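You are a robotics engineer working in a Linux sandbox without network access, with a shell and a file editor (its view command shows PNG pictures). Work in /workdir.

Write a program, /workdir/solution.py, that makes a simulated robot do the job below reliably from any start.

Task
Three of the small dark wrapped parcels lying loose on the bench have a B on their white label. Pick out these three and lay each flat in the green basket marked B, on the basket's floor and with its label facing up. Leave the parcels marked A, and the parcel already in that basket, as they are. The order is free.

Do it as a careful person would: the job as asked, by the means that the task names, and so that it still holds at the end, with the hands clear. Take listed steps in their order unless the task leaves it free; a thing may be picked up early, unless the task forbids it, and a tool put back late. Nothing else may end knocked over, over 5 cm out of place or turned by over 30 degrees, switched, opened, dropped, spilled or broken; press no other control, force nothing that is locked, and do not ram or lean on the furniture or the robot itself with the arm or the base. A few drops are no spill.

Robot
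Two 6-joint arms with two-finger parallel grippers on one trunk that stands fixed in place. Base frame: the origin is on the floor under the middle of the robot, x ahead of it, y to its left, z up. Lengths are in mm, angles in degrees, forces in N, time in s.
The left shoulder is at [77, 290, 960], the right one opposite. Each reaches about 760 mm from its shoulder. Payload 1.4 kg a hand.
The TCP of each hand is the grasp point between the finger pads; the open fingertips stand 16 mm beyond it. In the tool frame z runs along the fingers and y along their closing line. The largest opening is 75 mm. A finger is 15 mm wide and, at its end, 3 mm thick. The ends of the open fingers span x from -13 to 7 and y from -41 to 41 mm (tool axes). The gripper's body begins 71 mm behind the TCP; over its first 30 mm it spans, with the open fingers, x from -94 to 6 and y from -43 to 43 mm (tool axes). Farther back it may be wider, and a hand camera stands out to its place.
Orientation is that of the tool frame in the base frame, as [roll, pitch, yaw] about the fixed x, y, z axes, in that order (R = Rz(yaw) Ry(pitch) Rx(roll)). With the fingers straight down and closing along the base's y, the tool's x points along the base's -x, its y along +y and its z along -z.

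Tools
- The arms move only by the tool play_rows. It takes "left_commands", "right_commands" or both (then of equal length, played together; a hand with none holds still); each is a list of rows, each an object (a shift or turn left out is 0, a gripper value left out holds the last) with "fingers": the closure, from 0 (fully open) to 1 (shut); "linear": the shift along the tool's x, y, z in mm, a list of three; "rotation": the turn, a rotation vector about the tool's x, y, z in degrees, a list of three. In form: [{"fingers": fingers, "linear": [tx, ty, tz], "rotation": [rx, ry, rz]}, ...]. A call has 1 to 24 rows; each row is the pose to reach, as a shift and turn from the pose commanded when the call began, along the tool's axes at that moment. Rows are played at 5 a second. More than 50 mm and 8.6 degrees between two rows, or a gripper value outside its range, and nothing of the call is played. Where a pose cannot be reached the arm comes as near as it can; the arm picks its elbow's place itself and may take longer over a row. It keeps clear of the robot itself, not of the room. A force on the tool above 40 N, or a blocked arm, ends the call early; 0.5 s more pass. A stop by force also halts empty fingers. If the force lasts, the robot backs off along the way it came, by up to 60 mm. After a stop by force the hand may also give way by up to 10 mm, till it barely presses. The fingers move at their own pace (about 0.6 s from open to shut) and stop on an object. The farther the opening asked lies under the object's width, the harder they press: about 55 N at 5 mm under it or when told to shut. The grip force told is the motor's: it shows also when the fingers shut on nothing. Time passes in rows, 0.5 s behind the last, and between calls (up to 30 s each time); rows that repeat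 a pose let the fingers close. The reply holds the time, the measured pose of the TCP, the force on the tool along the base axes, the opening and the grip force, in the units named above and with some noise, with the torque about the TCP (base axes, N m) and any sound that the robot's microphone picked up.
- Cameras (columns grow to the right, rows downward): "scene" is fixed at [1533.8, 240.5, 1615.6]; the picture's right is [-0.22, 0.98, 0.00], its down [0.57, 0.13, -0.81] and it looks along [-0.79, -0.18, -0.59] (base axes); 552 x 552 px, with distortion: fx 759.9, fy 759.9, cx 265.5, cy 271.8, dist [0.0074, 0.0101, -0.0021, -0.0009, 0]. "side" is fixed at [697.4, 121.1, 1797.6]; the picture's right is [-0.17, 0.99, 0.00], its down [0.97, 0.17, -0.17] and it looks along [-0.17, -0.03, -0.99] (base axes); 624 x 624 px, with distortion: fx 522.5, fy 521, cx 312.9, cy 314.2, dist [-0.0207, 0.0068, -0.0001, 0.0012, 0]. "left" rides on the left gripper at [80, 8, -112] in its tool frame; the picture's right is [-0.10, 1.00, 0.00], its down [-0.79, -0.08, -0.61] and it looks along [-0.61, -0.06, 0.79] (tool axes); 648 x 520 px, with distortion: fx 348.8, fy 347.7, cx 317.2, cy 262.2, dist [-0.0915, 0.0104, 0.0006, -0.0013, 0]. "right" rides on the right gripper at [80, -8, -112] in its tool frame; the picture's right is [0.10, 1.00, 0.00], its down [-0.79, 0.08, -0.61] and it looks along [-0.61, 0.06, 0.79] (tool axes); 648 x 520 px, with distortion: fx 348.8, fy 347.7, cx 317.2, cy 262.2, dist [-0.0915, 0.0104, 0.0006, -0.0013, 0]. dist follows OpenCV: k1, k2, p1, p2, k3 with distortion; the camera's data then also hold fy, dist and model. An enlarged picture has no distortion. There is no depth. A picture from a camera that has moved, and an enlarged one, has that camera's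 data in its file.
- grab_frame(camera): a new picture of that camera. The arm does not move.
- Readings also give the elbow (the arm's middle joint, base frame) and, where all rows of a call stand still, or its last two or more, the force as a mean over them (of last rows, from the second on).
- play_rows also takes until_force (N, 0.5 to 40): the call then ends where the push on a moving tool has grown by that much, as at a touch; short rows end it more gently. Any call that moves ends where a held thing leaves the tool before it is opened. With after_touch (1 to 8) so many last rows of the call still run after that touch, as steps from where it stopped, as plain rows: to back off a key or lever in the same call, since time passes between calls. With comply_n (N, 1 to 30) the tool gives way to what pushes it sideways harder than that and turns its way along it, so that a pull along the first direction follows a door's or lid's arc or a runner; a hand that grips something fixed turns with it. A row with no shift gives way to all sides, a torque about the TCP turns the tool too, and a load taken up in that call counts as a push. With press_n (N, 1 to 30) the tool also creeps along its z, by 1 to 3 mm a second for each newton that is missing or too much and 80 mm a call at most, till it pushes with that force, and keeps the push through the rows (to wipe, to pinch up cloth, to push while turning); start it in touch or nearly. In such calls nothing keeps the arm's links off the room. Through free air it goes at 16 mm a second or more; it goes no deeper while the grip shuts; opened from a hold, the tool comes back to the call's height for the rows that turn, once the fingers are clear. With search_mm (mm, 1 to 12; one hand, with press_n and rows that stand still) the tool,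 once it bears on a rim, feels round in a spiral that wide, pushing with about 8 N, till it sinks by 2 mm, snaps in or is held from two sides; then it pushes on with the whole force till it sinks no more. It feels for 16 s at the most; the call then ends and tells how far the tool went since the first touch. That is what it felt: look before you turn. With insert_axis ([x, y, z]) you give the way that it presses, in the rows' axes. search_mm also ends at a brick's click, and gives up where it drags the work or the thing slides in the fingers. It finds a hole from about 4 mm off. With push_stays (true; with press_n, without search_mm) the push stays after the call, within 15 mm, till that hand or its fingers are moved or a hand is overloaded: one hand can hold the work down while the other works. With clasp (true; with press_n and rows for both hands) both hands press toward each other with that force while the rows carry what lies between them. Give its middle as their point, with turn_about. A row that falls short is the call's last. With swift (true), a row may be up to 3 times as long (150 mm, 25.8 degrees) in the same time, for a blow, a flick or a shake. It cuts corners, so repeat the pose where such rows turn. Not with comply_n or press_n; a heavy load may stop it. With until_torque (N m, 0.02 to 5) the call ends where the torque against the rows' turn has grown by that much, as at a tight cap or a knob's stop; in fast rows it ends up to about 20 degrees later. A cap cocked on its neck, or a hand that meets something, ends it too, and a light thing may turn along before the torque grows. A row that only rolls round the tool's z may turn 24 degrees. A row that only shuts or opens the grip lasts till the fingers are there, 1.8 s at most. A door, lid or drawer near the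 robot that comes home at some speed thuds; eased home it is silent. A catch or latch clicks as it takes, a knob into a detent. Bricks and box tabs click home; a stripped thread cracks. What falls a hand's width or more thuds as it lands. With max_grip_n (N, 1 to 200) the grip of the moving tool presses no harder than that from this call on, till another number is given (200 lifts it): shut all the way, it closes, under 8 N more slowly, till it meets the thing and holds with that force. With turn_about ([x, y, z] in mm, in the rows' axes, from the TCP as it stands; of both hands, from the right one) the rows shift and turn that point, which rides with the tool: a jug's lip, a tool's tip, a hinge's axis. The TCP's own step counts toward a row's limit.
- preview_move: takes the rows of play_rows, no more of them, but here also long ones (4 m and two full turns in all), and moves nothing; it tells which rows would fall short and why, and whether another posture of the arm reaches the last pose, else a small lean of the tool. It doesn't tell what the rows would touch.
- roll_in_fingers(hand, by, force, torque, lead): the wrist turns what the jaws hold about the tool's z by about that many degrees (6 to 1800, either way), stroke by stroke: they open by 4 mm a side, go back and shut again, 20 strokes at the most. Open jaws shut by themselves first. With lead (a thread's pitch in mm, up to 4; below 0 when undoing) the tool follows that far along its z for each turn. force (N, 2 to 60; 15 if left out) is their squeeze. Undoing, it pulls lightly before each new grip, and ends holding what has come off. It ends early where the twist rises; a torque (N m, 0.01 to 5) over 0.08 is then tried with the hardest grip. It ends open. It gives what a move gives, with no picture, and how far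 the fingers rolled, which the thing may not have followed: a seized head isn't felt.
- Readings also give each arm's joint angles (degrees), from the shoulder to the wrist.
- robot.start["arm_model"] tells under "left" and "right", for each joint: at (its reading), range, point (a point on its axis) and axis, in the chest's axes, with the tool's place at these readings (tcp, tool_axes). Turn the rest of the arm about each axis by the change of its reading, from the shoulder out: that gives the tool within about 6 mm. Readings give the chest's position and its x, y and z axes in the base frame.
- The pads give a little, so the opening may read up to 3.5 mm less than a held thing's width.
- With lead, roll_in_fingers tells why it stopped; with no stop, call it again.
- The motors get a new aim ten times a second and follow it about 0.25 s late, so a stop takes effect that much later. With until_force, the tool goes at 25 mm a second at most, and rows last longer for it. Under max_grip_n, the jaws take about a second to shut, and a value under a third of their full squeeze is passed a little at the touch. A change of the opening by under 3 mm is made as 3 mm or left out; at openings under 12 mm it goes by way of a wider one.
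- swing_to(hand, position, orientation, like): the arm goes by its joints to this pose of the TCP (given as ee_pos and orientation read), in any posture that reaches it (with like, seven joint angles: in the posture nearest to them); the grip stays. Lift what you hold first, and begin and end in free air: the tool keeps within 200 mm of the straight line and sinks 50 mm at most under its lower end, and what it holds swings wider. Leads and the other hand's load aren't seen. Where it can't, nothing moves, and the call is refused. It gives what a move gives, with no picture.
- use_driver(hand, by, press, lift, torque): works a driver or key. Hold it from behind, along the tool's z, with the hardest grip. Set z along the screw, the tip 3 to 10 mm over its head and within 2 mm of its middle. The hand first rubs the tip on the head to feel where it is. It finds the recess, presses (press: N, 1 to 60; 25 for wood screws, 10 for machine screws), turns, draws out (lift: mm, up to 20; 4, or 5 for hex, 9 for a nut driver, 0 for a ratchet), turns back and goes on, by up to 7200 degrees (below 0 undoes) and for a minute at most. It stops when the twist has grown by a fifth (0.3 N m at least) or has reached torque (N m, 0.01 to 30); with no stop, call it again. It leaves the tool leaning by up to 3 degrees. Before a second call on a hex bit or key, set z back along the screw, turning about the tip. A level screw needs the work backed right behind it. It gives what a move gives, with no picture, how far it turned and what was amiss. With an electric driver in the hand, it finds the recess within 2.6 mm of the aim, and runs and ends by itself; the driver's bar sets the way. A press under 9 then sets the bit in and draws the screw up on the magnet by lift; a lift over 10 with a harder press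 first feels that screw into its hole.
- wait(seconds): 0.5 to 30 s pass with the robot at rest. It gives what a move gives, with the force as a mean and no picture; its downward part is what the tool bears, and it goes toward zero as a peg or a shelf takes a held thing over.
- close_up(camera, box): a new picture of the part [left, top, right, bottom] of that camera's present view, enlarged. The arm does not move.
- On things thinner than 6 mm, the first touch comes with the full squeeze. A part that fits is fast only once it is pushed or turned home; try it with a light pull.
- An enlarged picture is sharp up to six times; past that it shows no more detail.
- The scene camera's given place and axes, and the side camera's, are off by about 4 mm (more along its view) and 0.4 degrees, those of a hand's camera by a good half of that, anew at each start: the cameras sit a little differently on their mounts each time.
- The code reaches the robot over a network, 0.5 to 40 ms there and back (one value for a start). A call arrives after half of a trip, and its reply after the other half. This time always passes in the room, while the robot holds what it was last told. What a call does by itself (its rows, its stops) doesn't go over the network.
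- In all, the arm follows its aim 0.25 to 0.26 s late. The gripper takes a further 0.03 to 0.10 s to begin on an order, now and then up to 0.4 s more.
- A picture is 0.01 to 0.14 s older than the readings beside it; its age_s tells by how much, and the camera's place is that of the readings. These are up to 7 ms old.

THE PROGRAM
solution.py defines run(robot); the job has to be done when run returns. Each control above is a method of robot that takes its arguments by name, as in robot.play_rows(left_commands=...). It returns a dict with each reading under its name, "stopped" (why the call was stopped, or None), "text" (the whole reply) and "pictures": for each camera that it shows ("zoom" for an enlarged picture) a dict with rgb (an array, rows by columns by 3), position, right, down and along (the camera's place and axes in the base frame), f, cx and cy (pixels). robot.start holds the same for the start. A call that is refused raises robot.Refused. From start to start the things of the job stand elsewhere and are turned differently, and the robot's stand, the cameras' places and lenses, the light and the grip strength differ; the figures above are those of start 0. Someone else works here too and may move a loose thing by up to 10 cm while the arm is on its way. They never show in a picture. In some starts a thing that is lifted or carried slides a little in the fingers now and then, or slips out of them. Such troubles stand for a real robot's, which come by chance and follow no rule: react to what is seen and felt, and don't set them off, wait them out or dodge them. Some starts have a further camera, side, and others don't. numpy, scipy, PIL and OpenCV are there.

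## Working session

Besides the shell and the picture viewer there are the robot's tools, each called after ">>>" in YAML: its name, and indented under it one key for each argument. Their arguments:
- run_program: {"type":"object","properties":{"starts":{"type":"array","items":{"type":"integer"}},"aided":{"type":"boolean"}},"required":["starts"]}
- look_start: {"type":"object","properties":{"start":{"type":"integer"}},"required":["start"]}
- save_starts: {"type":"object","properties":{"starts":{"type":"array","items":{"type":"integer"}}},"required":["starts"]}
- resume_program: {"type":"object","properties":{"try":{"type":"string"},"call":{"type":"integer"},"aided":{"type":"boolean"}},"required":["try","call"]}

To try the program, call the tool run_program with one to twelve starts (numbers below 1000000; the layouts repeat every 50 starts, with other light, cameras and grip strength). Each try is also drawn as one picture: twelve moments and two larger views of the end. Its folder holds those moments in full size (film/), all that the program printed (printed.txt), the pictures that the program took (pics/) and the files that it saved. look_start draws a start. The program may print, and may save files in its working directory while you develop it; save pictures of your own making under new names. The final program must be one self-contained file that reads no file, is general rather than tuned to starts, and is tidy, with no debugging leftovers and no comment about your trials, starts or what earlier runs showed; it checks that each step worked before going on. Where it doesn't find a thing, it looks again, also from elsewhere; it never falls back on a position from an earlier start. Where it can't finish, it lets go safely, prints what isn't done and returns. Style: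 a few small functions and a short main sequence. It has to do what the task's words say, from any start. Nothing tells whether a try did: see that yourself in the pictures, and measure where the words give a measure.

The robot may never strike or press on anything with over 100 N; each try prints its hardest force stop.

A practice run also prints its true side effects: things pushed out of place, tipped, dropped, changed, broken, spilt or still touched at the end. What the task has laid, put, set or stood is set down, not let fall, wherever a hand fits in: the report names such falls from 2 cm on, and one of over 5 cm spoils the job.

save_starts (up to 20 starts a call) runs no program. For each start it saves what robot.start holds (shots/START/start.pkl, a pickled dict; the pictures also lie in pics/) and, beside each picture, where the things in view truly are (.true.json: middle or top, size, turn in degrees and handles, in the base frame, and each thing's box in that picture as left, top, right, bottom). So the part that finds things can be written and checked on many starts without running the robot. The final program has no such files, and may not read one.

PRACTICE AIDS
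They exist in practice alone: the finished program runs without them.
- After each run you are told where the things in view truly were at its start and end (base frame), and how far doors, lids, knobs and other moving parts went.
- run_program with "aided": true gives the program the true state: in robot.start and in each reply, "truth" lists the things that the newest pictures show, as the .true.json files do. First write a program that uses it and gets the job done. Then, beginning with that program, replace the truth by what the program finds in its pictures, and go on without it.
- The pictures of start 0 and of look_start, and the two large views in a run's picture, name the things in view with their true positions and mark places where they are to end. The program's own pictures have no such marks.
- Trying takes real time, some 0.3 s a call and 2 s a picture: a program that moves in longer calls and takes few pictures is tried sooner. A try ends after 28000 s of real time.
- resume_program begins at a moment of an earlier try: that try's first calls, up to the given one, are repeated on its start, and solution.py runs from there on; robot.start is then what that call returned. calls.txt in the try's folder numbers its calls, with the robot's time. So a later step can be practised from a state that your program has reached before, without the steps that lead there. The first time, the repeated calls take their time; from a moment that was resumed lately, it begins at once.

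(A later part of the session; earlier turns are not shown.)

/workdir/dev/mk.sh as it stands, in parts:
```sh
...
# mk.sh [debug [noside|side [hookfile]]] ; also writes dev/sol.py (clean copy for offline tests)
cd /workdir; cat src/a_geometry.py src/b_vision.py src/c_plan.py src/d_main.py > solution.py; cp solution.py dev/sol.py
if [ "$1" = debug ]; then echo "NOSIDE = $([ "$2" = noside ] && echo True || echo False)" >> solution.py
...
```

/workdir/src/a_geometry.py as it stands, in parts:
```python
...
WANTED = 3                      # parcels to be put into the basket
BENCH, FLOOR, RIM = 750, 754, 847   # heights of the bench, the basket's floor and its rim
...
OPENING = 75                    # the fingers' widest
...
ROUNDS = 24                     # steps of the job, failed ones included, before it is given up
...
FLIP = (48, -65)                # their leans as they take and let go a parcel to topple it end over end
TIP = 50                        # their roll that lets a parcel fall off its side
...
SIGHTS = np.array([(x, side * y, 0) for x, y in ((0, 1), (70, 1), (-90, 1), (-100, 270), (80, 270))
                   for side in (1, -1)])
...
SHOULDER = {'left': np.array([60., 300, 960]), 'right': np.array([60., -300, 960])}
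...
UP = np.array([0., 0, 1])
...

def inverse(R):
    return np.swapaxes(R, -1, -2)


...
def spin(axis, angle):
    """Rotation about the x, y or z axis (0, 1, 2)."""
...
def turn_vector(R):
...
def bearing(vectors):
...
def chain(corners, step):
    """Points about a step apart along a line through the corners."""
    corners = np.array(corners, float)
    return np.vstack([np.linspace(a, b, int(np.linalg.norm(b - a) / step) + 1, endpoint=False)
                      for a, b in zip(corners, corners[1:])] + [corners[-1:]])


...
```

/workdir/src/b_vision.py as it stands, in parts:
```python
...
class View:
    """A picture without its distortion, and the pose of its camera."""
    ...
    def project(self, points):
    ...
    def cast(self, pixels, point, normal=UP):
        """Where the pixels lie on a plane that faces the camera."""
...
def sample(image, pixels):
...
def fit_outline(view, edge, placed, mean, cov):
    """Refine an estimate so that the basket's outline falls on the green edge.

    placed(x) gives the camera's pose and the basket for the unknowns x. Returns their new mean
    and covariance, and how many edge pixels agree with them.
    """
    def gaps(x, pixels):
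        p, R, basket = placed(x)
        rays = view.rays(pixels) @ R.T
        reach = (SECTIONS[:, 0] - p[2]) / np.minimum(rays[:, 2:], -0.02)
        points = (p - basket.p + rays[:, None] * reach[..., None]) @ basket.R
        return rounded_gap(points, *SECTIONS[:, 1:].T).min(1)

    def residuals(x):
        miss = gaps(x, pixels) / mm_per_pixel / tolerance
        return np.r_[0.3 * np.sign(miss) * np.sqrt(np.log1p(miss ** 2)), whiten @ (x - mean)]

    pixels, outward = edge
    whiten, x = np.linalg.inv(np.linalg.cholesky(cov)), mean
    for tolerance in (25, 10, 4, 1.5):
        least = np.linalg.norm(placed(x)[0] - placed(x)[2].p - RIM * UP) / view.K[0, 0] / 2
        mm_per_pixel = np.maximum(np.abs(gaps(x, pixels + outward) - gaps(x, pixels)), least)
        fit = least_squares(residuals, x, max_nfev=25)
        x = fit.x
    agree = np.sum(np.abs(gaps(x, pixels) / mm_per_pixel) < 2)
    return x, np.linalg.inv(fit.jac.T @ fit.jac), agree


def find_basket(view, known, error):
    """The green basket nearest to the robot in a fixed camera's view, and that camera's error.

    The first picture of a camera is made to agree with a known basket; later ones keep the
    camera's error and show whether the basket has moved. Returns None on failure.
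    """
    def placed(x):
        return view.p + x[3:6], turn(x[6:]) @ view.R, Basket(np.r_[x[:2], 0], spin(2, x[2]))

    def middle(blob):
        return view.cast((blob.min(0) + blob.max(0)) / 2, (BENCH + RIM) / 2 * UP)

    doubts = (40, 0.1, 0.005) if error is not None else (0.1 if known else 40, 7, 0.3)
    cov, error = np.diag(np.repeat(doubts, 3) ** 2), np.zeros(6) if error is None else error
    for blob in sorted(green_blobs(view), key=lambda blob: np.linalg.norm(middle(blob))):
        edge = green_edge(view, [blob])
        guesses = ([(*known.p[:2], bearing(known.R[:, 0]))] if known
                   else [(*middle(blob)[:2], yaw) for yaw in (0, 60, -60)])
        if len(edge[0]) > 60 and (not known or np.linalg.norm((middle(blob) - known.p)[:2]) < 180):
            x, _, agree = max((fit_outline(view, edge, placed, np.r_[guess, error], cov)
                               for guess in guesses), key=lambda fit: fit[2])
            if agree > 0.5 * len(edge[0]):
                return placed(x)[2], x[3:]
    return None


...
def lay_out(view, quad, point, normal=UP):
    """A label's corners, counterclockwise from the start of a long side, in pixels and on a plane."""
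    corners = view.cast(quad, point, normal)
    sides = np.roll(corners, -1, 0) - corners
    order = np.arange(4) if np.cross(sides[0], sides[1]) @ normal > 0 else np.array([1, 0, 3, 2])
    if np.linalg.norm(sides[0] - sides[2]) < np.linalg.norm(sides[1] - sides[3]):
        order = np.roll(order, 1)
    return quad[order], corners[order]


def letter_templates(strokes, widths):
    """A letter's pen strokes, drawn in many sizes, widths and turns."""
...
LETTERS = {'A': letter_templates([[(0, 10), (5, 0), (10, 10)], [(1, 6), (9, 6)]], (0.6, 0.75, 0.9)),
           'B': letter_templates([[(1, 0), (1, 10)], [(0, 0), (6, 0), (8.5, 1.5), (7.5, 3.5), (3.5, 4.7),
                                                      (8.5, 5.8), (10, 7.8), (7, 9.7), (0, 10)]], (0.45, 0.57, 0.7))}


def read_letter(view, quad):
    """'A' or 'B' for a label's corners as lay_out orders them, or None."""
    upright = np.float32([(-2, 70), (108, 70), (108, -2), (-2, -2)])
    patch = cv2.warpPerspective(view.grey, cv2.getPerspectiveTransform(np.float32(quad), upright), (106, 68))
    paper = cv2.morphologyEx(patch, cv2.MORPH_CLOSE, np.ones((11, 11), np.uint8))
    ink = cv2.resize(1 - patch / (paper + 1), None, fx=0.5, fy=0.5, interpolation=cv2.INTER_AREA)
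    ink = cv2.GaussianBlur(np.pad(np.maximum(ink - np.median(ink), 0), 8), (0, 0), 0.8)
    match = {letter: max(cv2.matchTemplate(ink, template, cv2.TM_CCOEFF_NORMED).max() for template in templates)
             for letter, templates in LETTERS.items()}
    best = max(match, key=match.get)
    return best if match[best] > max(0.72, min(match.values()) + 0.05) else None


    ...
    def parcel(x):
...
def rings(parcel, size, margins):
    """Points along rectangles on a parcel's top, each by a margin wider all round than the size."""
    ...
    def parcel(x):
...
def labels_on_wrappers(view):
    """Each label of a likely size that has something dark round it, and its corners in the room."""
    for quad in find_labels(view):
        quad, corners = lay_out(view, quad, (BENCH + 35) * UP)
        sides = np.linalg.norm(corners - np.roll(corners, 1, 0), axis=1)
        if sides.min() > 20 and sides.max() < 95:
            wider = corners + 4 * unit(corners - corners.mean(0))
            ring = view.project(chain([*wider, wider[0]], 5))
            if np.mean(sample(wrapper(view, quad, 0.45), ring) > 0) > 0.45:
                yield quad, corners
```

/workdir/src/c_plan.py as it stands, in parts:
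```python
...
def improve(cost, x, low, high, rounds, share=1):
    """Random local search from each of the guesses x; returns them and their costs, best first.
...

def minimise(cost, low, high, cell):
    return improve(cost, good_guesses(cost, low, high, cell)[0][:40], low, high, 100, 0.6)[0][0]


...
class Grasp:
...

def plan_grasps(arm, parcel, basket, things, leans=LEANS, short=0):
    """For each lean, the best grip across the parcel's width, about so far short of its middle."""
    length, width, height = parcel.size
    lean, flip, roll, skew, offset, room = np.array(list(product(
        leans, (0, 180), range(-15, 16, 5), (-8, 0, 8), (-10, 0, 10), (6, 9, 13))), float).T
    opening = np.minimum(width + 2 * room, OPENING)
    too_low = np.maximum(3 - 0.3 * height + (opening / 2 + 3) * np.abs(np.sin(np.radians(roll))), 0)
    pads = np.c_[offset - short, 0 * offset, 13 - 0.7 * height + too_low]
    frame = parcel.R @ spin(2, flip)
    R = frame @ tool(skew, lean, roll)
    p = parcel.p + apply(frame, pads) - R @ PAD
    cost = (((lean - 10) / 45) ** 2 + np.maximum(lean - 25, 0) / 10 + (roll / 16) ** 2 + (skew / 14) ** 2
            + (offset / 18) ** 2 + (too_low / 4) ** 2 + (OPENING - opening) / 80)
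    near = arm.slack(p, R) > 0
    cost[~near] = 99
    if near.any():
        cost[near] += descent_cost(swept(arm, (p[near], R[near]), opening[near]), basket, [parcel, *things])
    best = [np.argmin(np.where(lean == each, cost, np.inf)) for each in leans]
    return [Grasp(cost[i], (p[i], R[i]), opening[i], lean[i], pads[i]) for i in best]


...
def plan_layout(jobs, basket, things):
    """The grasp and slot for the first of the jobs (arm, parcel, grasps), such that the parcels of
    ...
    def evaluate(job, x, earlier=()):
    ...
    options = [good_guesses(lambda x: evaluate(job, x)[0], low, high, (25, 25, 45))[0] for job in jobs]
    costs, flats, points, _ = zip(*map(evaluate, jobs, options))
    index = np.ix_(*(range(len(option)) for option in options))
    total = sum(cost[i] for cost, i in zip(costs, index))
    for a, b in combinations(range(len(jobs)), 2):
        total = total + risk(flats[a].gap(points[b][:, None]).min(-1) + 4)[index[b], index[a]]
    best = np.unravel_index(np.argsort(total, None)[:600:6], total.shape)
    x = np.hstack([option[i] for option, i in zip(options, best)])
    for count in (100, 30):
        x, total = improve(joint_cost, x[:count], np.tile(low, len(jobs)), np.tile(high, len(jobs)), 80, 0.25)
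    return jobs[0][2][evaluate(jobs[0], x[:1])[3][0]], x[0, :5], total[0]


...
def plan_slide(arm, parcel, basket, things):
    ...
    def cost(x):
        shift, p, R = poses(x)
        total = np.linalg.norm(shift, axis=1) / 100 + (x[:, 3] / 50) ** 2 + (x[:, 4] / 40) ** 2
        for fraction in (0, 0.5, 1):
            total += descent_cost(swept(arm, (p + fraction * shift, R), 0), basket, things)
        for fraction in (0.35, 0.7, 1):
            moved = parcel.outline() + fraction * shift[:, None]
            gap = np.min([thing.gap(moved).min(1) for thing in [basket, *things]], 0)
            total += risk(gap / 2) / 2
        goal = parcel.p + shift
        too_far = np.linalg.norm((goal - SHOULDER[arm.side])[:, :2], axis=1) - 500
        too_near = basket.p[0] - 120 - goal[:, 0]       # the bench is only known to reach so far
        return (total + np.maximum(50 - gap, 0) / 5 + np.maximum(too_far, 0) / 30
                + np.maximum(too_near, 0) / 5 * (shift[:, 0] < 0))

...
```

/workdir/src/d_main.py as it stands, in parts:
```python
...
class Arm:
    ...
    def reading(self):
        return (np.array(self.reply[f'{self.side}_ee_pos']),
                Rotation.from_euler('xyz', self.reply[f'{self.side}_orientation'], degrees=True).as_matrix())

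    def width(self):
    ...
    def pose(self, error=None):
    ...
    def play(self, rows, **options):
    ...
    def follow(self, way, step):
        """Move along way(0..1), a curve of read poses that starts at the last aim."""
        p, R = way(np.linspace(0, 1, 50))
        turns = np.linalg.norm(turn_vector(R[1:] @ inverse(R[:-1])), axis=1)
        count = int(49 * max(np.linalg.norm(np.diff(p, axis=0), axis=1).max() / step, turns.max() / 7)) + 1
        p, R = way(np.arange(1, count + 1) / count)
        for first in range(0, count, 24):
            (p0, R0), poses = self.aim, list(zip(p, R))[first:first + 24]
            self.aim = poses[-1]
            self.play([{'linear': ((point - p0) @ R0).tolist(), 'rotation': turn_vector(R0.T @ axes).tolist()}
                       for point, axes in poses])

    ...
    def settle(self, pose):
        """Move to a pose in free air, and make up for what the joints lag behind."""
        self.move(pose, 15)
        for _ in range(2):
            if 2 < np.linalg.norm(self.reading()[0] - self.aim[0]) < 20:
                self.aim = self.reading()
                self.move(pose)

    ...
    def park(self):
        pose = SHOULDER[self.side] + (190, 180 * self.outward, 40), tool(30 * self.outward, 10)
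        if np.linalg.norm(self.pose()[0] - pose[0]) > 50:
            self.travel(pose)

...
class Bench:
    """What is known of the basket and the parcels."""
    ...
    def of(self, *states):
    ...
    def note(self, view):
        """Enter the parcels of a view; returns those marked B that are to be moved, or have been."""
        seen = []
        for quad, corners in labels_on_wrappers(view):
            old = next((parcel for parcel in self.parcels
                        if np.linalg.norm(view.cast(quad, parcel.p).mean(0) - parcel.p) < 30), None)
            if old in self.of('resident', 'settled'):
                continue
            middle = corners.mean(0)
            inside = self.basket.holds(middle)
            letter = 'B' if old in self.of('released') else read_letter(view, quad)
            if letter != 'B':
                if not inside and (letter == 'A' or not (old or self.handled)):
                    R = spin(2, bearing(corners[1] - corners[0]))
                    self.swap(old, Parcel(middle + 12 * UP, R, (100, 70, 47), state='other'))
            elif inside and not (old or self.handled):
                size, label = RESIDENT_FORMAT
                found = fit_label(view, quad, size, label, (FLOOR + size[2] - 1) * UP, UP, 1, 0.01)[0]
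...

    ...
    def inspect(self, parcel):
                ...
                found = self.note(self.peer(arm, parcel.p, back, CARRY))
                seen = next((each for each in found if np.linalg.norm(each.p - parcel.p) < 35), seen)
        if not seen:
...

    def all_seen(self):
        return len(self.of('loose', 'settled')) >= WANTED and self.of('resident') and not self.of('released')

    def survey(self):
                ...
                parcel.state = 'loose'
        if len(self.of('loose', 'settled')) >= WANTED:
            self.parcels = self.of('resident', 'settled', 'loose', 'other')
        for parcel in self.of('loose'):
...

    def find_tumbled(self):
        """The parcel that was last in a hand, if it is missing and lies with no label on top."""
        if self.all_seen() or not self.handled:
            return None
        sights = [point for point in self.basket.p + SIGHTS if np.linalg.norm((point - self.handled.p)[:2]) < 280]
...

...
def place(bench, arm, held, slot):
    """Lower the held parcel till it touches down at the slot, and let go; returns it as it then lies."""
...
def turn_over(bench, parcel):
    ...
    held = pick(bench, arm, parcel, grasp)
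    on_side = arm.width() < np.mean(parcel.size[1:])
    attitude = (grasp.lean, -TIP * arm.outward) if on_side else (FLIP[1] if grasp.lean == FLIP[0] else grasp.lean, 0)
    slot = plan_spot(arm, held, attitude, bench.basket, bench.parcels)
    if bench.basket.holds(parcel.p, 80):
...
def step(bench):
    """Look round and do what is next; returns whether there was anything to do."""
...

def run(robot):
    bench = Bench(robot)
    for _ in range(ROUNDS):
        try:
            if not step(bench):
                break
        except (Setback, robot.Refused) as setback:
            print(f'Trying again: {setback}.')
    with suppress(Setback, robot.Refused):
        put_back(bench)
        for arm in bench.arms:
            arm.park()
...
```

```bash
cd /workdir && grep -E 'plan_slide|locate| slide ' runs/018_start60/log.txt | sed -E 's/ +/ /g' | cut -c1-120; awk '/plan_slide/{f=1} / slide /{f=0} f' runs/018_start60/log.txt | grep ' \. ' | sed -E 's/ +/ /g' | cut -c1-90 | tail -8; awk 'length>108 {print FILENAME":"FNR": "$0}' src/*.py
```

```text
 10 328 plan_slide [ 716.1 -312. 805.6] -> [ 561.9 -321.4 805.6] [-95.8 6.8 35. ] 
 15 342 locate <loose 109 [ 713.4 -313.9 796.3] y55 t0> 
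 22 356 slide 8 [553.0, -145.0, 765.0]y-4t0 ba[640.0, -70.0, 800.0]y-90t0 9 [750.0, 173.0, 767.0]y127t0 11[548.0, -311.0
 29 369 plan_slide [741.8 170.5 796.5] -> [581.8 239.7 796.5] [-30.5 55. 18.6] 
 35 379 locate <loose 86 [736.8 179.1 785.5] y128 t1> 
 42 393 slide 8 [553.0, -145.0, 765.0]y-4t0 ba[640.0, -70.0, 800.0]y-90t0 9 [596.0, 240.0, 767.0]y127t0 11[548.0, -311.0
 34 379 . l 1 [ 2. -0.3 0.2] [743.3, 151.0, 860.8] F [-7.0, 1.5, 0.9] w 0.0 43.7 
 36 380 . l 3 [33.4 -1.9 15.2] [743.1, 164.7, 822.9] F [-11.6, 2.0, 2.4] w 0.0 44.4 
 37 381 . l 1 [-2.1 -0.2 0. ] [744.2, 164.7, 823.8] F [-6.7, 1.5, 0.4] w 0.0 43.6 
 38 382 . l 4 [17.4 -0.9 12. ] [746.9, 170.3, 804.6] F [-16.2, 3.2, 3.4] w 0.0 43.7 
 39 384 . l 7 [ 40.3 -21. 6.4] [753.7, 169.1, 801.5] F [5.0, -1.9, 3.3] w 0.0 44.0 
 40 390 . l 24 [ 89. -18.1 -140.5] [607.9, 236.6, 800.1] F [6.4, -0.8, -0.2] w 0.0 43.8 
 41 391 . l 1 [ 3.7 -0.8 -5.8] [602.2, 240.2, 800.1] F [3.6, -0.9, 2.5] w 0.0 43.3 
 42 393 . l 10 [-59.6 30.1 -19.8] [585.8, 242.8, 815.8] F [-0.4, 0.1, -2.7] w 0.0 43.5 
src/b_vision.py:117:     white = np.percentile(sample(grey, middle + np.linspace(0.2, 0.8, 6)[:, None, None] * (quad - middle)), 65)
src/b_vision.py:143:         for contour in cv2.findContours(np.uint8(smooth > level), cv2.RETR_LIST, cv2.CHAIN_APPROX_SIMPLE)[0]:
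src/b_vision.py:146:             if len(hull) < 4 or not 200 < area < 0.2 * smooth.size or cv2.contourArea(contour) < 0.65 * area:
src/b_vision.py:184:                                                       (8.5, 5.8), (10, 7.8), (7, 9.7), (0, 10)]], (0.45, 0.57, 0.7))}
src/b_vision.py:190:     patch = cv2.warpPerspective(view.grey, cv2.getPerspectiveTransform(np.float32(quad), upright), (106, 68))
src/b_vision.py:194:     match = {letter: max(cv2.matchTemplate(ink, template, cv2.TM_CCOEFF_NORMED).max() for template in templates)
src/b_vision.py:234:         bright = sample(brightness, view.project(rings(parcel(x), expected.label, (-0.7, -2, -4, 0.7, 2, 4))))
src/b_vision.py:252:         top, side, around = (sample(dark, view.project(points)) for points in (top, top - down, around - down))
src/c_plan.py:132:         grasp_cost, lean, pads = (np.array([getattr(g, name) for g in grasps])[pick] for name in ('cost', 'lean', 'pads'))
src/c_plan.py:156:         x, total = improve(joint_cost, x[:count], np.tile(low, len(jobs)), np.tile(high, len(jobs)), 80, 0.25)
src/c_plan.py:190:     """The pose of shut fingers on a parcel's top, and the shift that draws it to where it can be gripped."""
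src/d_main.py:21:                 Rotation.from_euler('xyz', self.reply[f'{self.side}_orientation'], degrees=True).as_matrix())
src/d_main.py:60:             self.play([{'linear': ((point - p0) @ R0).tolist(), 'rotation': turn_vector(R0.T @ axes).tolist()}
src/d_main.py:119:             error, cov, agree = fit_outline(view, edge, placed, self.error, self.cov + np.diag(self.DRIFT ** 2))
src/d_main.py:142:         return [other for other in self.parcels if other is not parcel and np.linalg.norm(other.p - parcel.p) < 300]
src/d_main.py:145:         return min(self.arms, key=lambda arm: np.linalg.norm(SHOULDER[arm.side] - (point - self.basket.p * (0, 1, 0))))
src/d_main.py:200:         if not old or np.linalg.norm(basket.p - old.p) + 2 * np.linalg.norm(turn_vector(basket.R @ old.R.T)) > 7:
src/d_main.py:215:                     zoom = View(self.robot.close_up(camera=camera, box=[int(edge) for edge in box])['pictures']['zoom'])
src/d_main.py:255:         return len(self.of('loose', 'settled')) >= WANTED and self.of('resident') and not self.of('released')
src/d_main.py:282:         sights = [point for point in self.basket.p + SIGHTS if np.linalg.norm((point - self.handled.p)[:2]) < 280]
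src/d_main.py:327:     """Shut the fingers on a parcel. A width that belongs to another format corrects what it is taken for."""
src/d_main.py:362:     return replace(parcel, p=(parcel.p - p) @ R * (1, 0, 1), R=spin(1, bearing((parcel.R[:, 2] @ R)[[2, 0]])))
src/d_main.py:425:     attitude = (grasp.lean, -TIP * arm.outward) if on_side else (FLIP[1] if grasp.lean == FLIP[0] else grasp.lean, 0)
src/d_main.py:439:         later = [(a, p, g or [Grasp(0, None, OPENING, 20, (13 - 0.7 * p.size[2]) * UP)]) for a, p, g in jobs[1:WANTED]]
src/d_main.py:440:         grasp, slot, _ = plan_layout([(arm, parcel, grasps), *later], bench.basket, bench.of('resident', 'settled', 'released'))
```

```bash
cd /workdir && python - <<'E'
def sub(path, old, new):
    s=open(path).read(); assert s.count(old)==1,(path,old,s.count(old)); open(path,'w').write(s.replace(old,new))
V='src/b_vision.py'; M='src/d_main.py'; G='src/a_geometry.py'; P='src/c_plan.py'
sub(V,"""    white = np.percentile(sample(grey, middle + np.linspace(0.2, 0.8, 6)[:, None, None] * (quad - middle)), 65)
""","""    white = np.percentile(sample(grey, np.linspace(middle, quad, 26)[5:21:3]), 65)
""")
sub(V,"""        for contour in cv2.findContours(np.uint8(smooth > level), cv2.RETR_LIST, cv2.CHAIN_APPROX_SIMPLE)[0]:
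            hull = cv2.convexHull(contour)
            area = cv2.contourArea(hull)
            if len(hull) < 4 or not 200 < area < 0.2 * smooth.size or cv2.contourArea(contour) < 0.65 * area:
""","""        contours, _ = cv2.findContours(np.uint8(smooth > level), cv2.RETR_LIST, cv2.CHAIN_APPROX_SIMPLE)
        for contour in contours:
            hull = cv2.convexHull(contour)
            area, filled = cv2.contourArea(hull), cv2.contourArea(contour)
            if len(hull) < 4 or not 200 < area < 0.2 * smooth.size or filled < 0.65 * area:
""")
sub(V,"""           'B': letter_templates([[(1, 0), (1, 10)], [(0, 0), (6, 0), (8.5, 1.5), (7.5, 3.5), (3.5, 4.7),
                                                      (8.5, 5.8), (10, 7.8), (7, 9.7), (0, 10)]], (0.45, 0.57, 0.7))}
""","""           'B': letter_templates([[(1, 0), (1, 10)],
                                  [(0, 0), (6, 0), (8.5, 1.5), (7.5, 3.5), (3.5, 4.7), (8.5, 5.8),
                                   (10, 7.8), (7, 9.7), (0, 10)]], (0.45, 0.57, 0.7))}
""")
sub(V,"""    upright = np.float32([(-2, 70), (108, 70), (108, -2), (-2, -2)])
    patch = cv2.warpPerspective(view.grey, cv2.getPerspectiveTransform(np.float32(quad), upright), (106, 68))
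""","""    upright = np.float32([(-2, 70), (108, 70), (108, -2), (-2, -2)])
    warp = cv2.getPerspectiveTransform(np.float32(quad), upright)
    patch = cv2.warpPerspective(view.grey, warp, (106, 68))
""")
sub(V,"""    match = {letter: max(cv2.matchTemplate(ink, template, cv2.TM_CCOEFF_NORMED).max() for template in templates)
""","""    match = {letter: max(cv2.matchTemplate(ink, each, cv2.TM_CCOEFF_NORMED).max() for each in templates)
""")
sub(V,"""        bright = sample(brightness, view.project(rings(parcel(x), expected.label, (-0.7, -2, -4, 0.7, 2, 4))))
""","""        points = rings(parcel(x), expected.label, (-0.7, -2, -4, 0.7, 2, 4))
        bright = sample(brightness, view.project(points))
""")
sub(V,"""        top, side, around = (sample(dark, view.project(points)) for points in (top, top - down, around - down))
""","""        top, side, around = sample(dark, view.project(np.array([top, top - down, around - down])))
""")
sub(P,"""        grasp_cost, lean, pads = (np.array([getattr(g, name) for g in grasps])[pick] for name in ('cost', 'lean', 'pads'))
""","""        grasp_cost, lean, pads = (np.array([getattr(grasp, name) for grasp in grasps])[pick]
                                  for name in ('cost', 'lean', 'pads'))
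""")
sub(P,"""    for count in (100, 30):
        x, total = improve(joint_cost, x[:count], np.tile(low, len(jobs)), np.tile(high, len(jobs)), 80, 0.25)
    return jobs[0][2][evaluate(jobs[0], x[:1])[3][0]], x[0, :5], total[0]
""","""    low, high = np.tile([low, high], len(jobs))
    for count in (100, 30):
        x, total = improve(joint_cost, x[:count], low, high, 80, 0.25)
    return jobs[0][2][evaluate(jobs[0], x[:1])[3][0]], x[0, :5], total[0]
""")
sub(P,'''"""The pose of shut fingers on a parcel's top, and the shift that draws it to where it can be gripped."""''','''"""The pose of shut fingers on a parcel's top, and the shift to where it can be gripped."""''')
sub(P,'''def minimise(cost, low, high, cell):
''','''def minimise(cost, low, high, cell):
    """The best point that such a search finds in a box."""
''')
sub(M,"""        return (np.array(self.reply[f'{self.side}_ee_pos']),
                Rotation.from_euler('xyz', self.reply[f'{self.side}_orientation'], degrees=True).as_matrix())
""","""        orientation = Rotation.from_euler('xyz', self.reply[f'{self.side}_orientation'], degrees=True)
        return np.array(self.reply[f'{self.side}_ee_pos']), orientation.as_matrix()
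""")
sub(M,"""            self.play([{'linear': ((point - p0) @ R0).tolist(), 'rotation': turn_vector(R0.T @ axes).tolist()}
                       for point, axes in poses])
""","""            self.play([{'linear': ((point - p0) @ R0).tolist(),
                        'rotation': turn_vector(R0.T @ axes).tolist()} for point, axes in poses])
""")
sub(M,"""            error, cov, agree = fit_outline(view, edge, placed, self.error, self.cov + np.diag(self.DRIFT ** 2))
""","""            doubt = self.cov + np.diag(self.DRIFT ** 2)
            error, cov, agree = fit_outline(view, edge, placed, self.error, doubt)
""")
sub(M,"""        return [other for other in self.parcels if other is not parcel and np.linalg.norm(other.p - parcel.p) < 300]
""","""        return [other for other in self.parcels if other is not parcel and distance(other.p, parcel.p) < 300]
""")
sub(M,"""        return min(self.arms, key=lambda arm: np.linalg.norm(SHOULDER[arm.side] - (point - self.basket.p * (0, 1, 0))))
""","""        \"\"\"The arm on the point's side of the basket.\"\"\"
        return max(self.arms, key=lambda arm: arm.outward * (point[1] - self.basket.p[1]))
""")
sub(M,"""        if not old or np.linalg.norm(basket.p - old.p) + 2 * np.linalg.norm(turn_vector(basket.R @ old.R.T)) > 7:
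""","""        if not old or distance(basket.p, old.p) + 2 * abs(bearing(basket.R[:, 0] @ old.R)) > 7:
""")
sub(M,"""                    zoom = View(self.robot.close_up(camera=camera, box=[int(edge) for edge in box])['pictures']['zoom'])
                    error = self.camera_errors[camera]
""","""                    reply = self.robot.close_up(camera=camera, box=[int(edge) for edge in box])
                    zoom, error = View(reply['pictures']['zoom']), self.camera_errors[camera]
""")
sub(M,"""    def all_seen(self):
        return len(self.of('loose', 'settled')) >= WANTED and self.of('resident') and not self.of('released')
""","""    def all_found(self):
        return len(self.of('loose', 'settled')) >= WANTED

    def all_seen(self):
        return self.all_found() and self.of('resident') and not self.of('released')
""")
sub(M,"        if len(self.of('loose', 'settled')) >= WANTED:\n","        if self.all_found():\n")
sub(M,"        if self.all_seen() or not self.handled:\n","        if self.all_found() or not self.handled:\n")
sub(M,"""        sights = [point for point in self.basket.p + SIGHTS if np.linalg.norm((point - self.handled.p)[:2]) < 280]
""","""        sights = [point for point in self.basket.p + SIGHTS if distance(point[:2], self.handled.p[:2]) < 280]
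""")
sub(M,'''"""Shut the fingers on a parcel. A width that belongs to another format corrects what it is taken for."""''','''"""Shut the fingers on a parcel. If they feel the width of another format, that is its format."""''')
sub(M,"""    return replace(parcel, p=(parcel.p - p) @ R * (1, 0, 1), R=spin(1, bearing((parcel.R[:, 2] @ R)[[2, 0]])))
""","""    normal = parcel.R[:, 2] @ R
    return replace(parcel, p=(parcel.p - p) @ R * (1, 0, 1), R=spin(1, bearing(normal[[2, 0]])))
""")
sub(M,"""    on_side = arm.width() < np.mean(parcel.size[1:])
    attitude = (grasp.lean, -TIP * arm.outward) if on_side else (FLIP[1] if grasp.lean == FLIP[0] else grasp.lean, 0)
""","""    if arm.width() < np.mean(parcel.size[1:]):
        attitude = grasp.lean, -TIP * arm.outward
    else:
        attitude = FLIP[1] if grasp.lean == FLIP[0] else grasp.lean, 0
""")
sub(M,"""        later = [(a, p, g or [Grasp(0, None, OPENING, 20, (13 - 0.7 * p.size[2]) * UP)]) for a, p, g in jobs[1:WANTED]]
        grasp, slot, _ = plan_layout([(arm, parcel, grasps), *later], bench.basket, bench.of('resident', 'settled', 'released'))
""","""        later = [(*job[:2], job[2] or [plain_grasp(job[1])]) for job in jobs[1:WANTED]]
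        things = bench.of('resident', 'released', 'settled')
        grasp, slot, _ = plan_layout([(arm, parcel, grasps), *later], bench.basket, things)
""")
sub(P,"""def plan_grasps(arm,""","""def plain_grasp(parcel):
    \"\"\"The grip to reckon with for a parcel that first has to be drawn to a free place.\"\"\"
    return Grasp(0, None, OPENING, 20, (13 - 0.7 * parcel.size[2]) * UP)


def plan_grasps(arm,""")
sub(G,"""def inverse(R):""","""def distance(a, b):
    return np.linalg.norm(a - b, axis=-1)


def inverse(R):""")
import re
for f in (G,V,P,M):
    s=open(f).read()
    for old,new in [("np.linalg.norm(view.cast(quad, parcel.p).mean(0) - parcel.p)","distance(view.cast(quad, parcel.p).mean(0), parcel.p)"),
      ("np.linalg.norm(each.p - parcel.p)","distance(each.p, parcel.p)"),("np.linalg.norm(other.p - parcel.p)","distance(other.p, parcel.p)"),
      ("np.linalg.norm(self.reading()[0] - self.aim[0])","distance(self.reading()[0], self.aim[0])"),("np.linalg.norm(self.pose()[0] - pose[0])","distance(self.pose()[0], pose[0])"),
      ("np.linalg.norm(b - a)","distance(a, b)"),("np.linalg.norm((middle(blob) - known.p)[:2])","distance(middle(blob)[:2], known.p[:2])"),
      ("np.linalg.norm(sides[0] - sides[2]) < np.linalg.norm(sides[1] - sides[3])","distance(sides[0], sides[2]) < distance(sides[1], sides[3])"),
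      ("np.linalg.norm(corners - np.roll(corners, 1, 0), axis=1)","distance(corners, np.roll(corners, 1, 0))"),
      ("np.linalg.norm(np.diff(p, axis=0), axis=1).max()","distance(p[1:], p[:-1]).max()"),
      ("np.linalg.norm((goal - SHOULDER[arm.side])[:, :2], axis=1)","distance(goal[:, :2], SHOULDER[arm.side][:2])"),
      ("np.linalg.norm(placed(x)[0] - placed(x)[2].p - RIM * UP)","distance(placed(x)[0], placed(x)[2].p + RIM * UP)")]:
        s=s.replace(old,new)
    open(f,'w').write(s)
sub(M,"""def run(robot):
    bench = Bench(robot)
    for _ in range(ROUNDS):
        try:
            if not step(bench):
                break
        except (Setback, robot.Refused) as setback:
            print(f'Trying again: {setback}.')
    with suppress(Setback, robot.Refused):
""","""def run(robot):
    bench = Bench(robot)
    setbacks = Setback, robot.Refused, ValueError, cv2.error    # the last two: a fit that broke down
    for _ in range(ROUNDS):
        try:
            if not step(bench):
                break
        except setbacks as setback:
            print(f'Trying again: {setback}.')
    with suppress(*setbacks):
""")
E
awk 'length>110 {print FILENAME":"FNR": "$0}' src/*.py; python -c "
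import numpy as np; print(np.linspace(0,1,26)[5:21:3], issubclass(np.linalg.LinAlgError,ValueError))"; dev/mk.sh debug side; cd dev; OMP_NUM_THREADS=1 python t_body2.py 0.22 016_start53 016_start58
```

```text
[0.2  0.32 0.44 0.56 0.68 0.8 ] True
1231 dev/sol.py
016_start53 0.22 [-60. 246.] 0.88/6/-2 0.85/6/-0
016_start58 0.22 [ 52. -75.] 0.76/2/-5 0.62/2/-6 0.46/10/-6 0.59/6/11 0.53/9/-8 0.59/6/3 0.75/1/-4 0.37/31/10 0.17/55/-67
```

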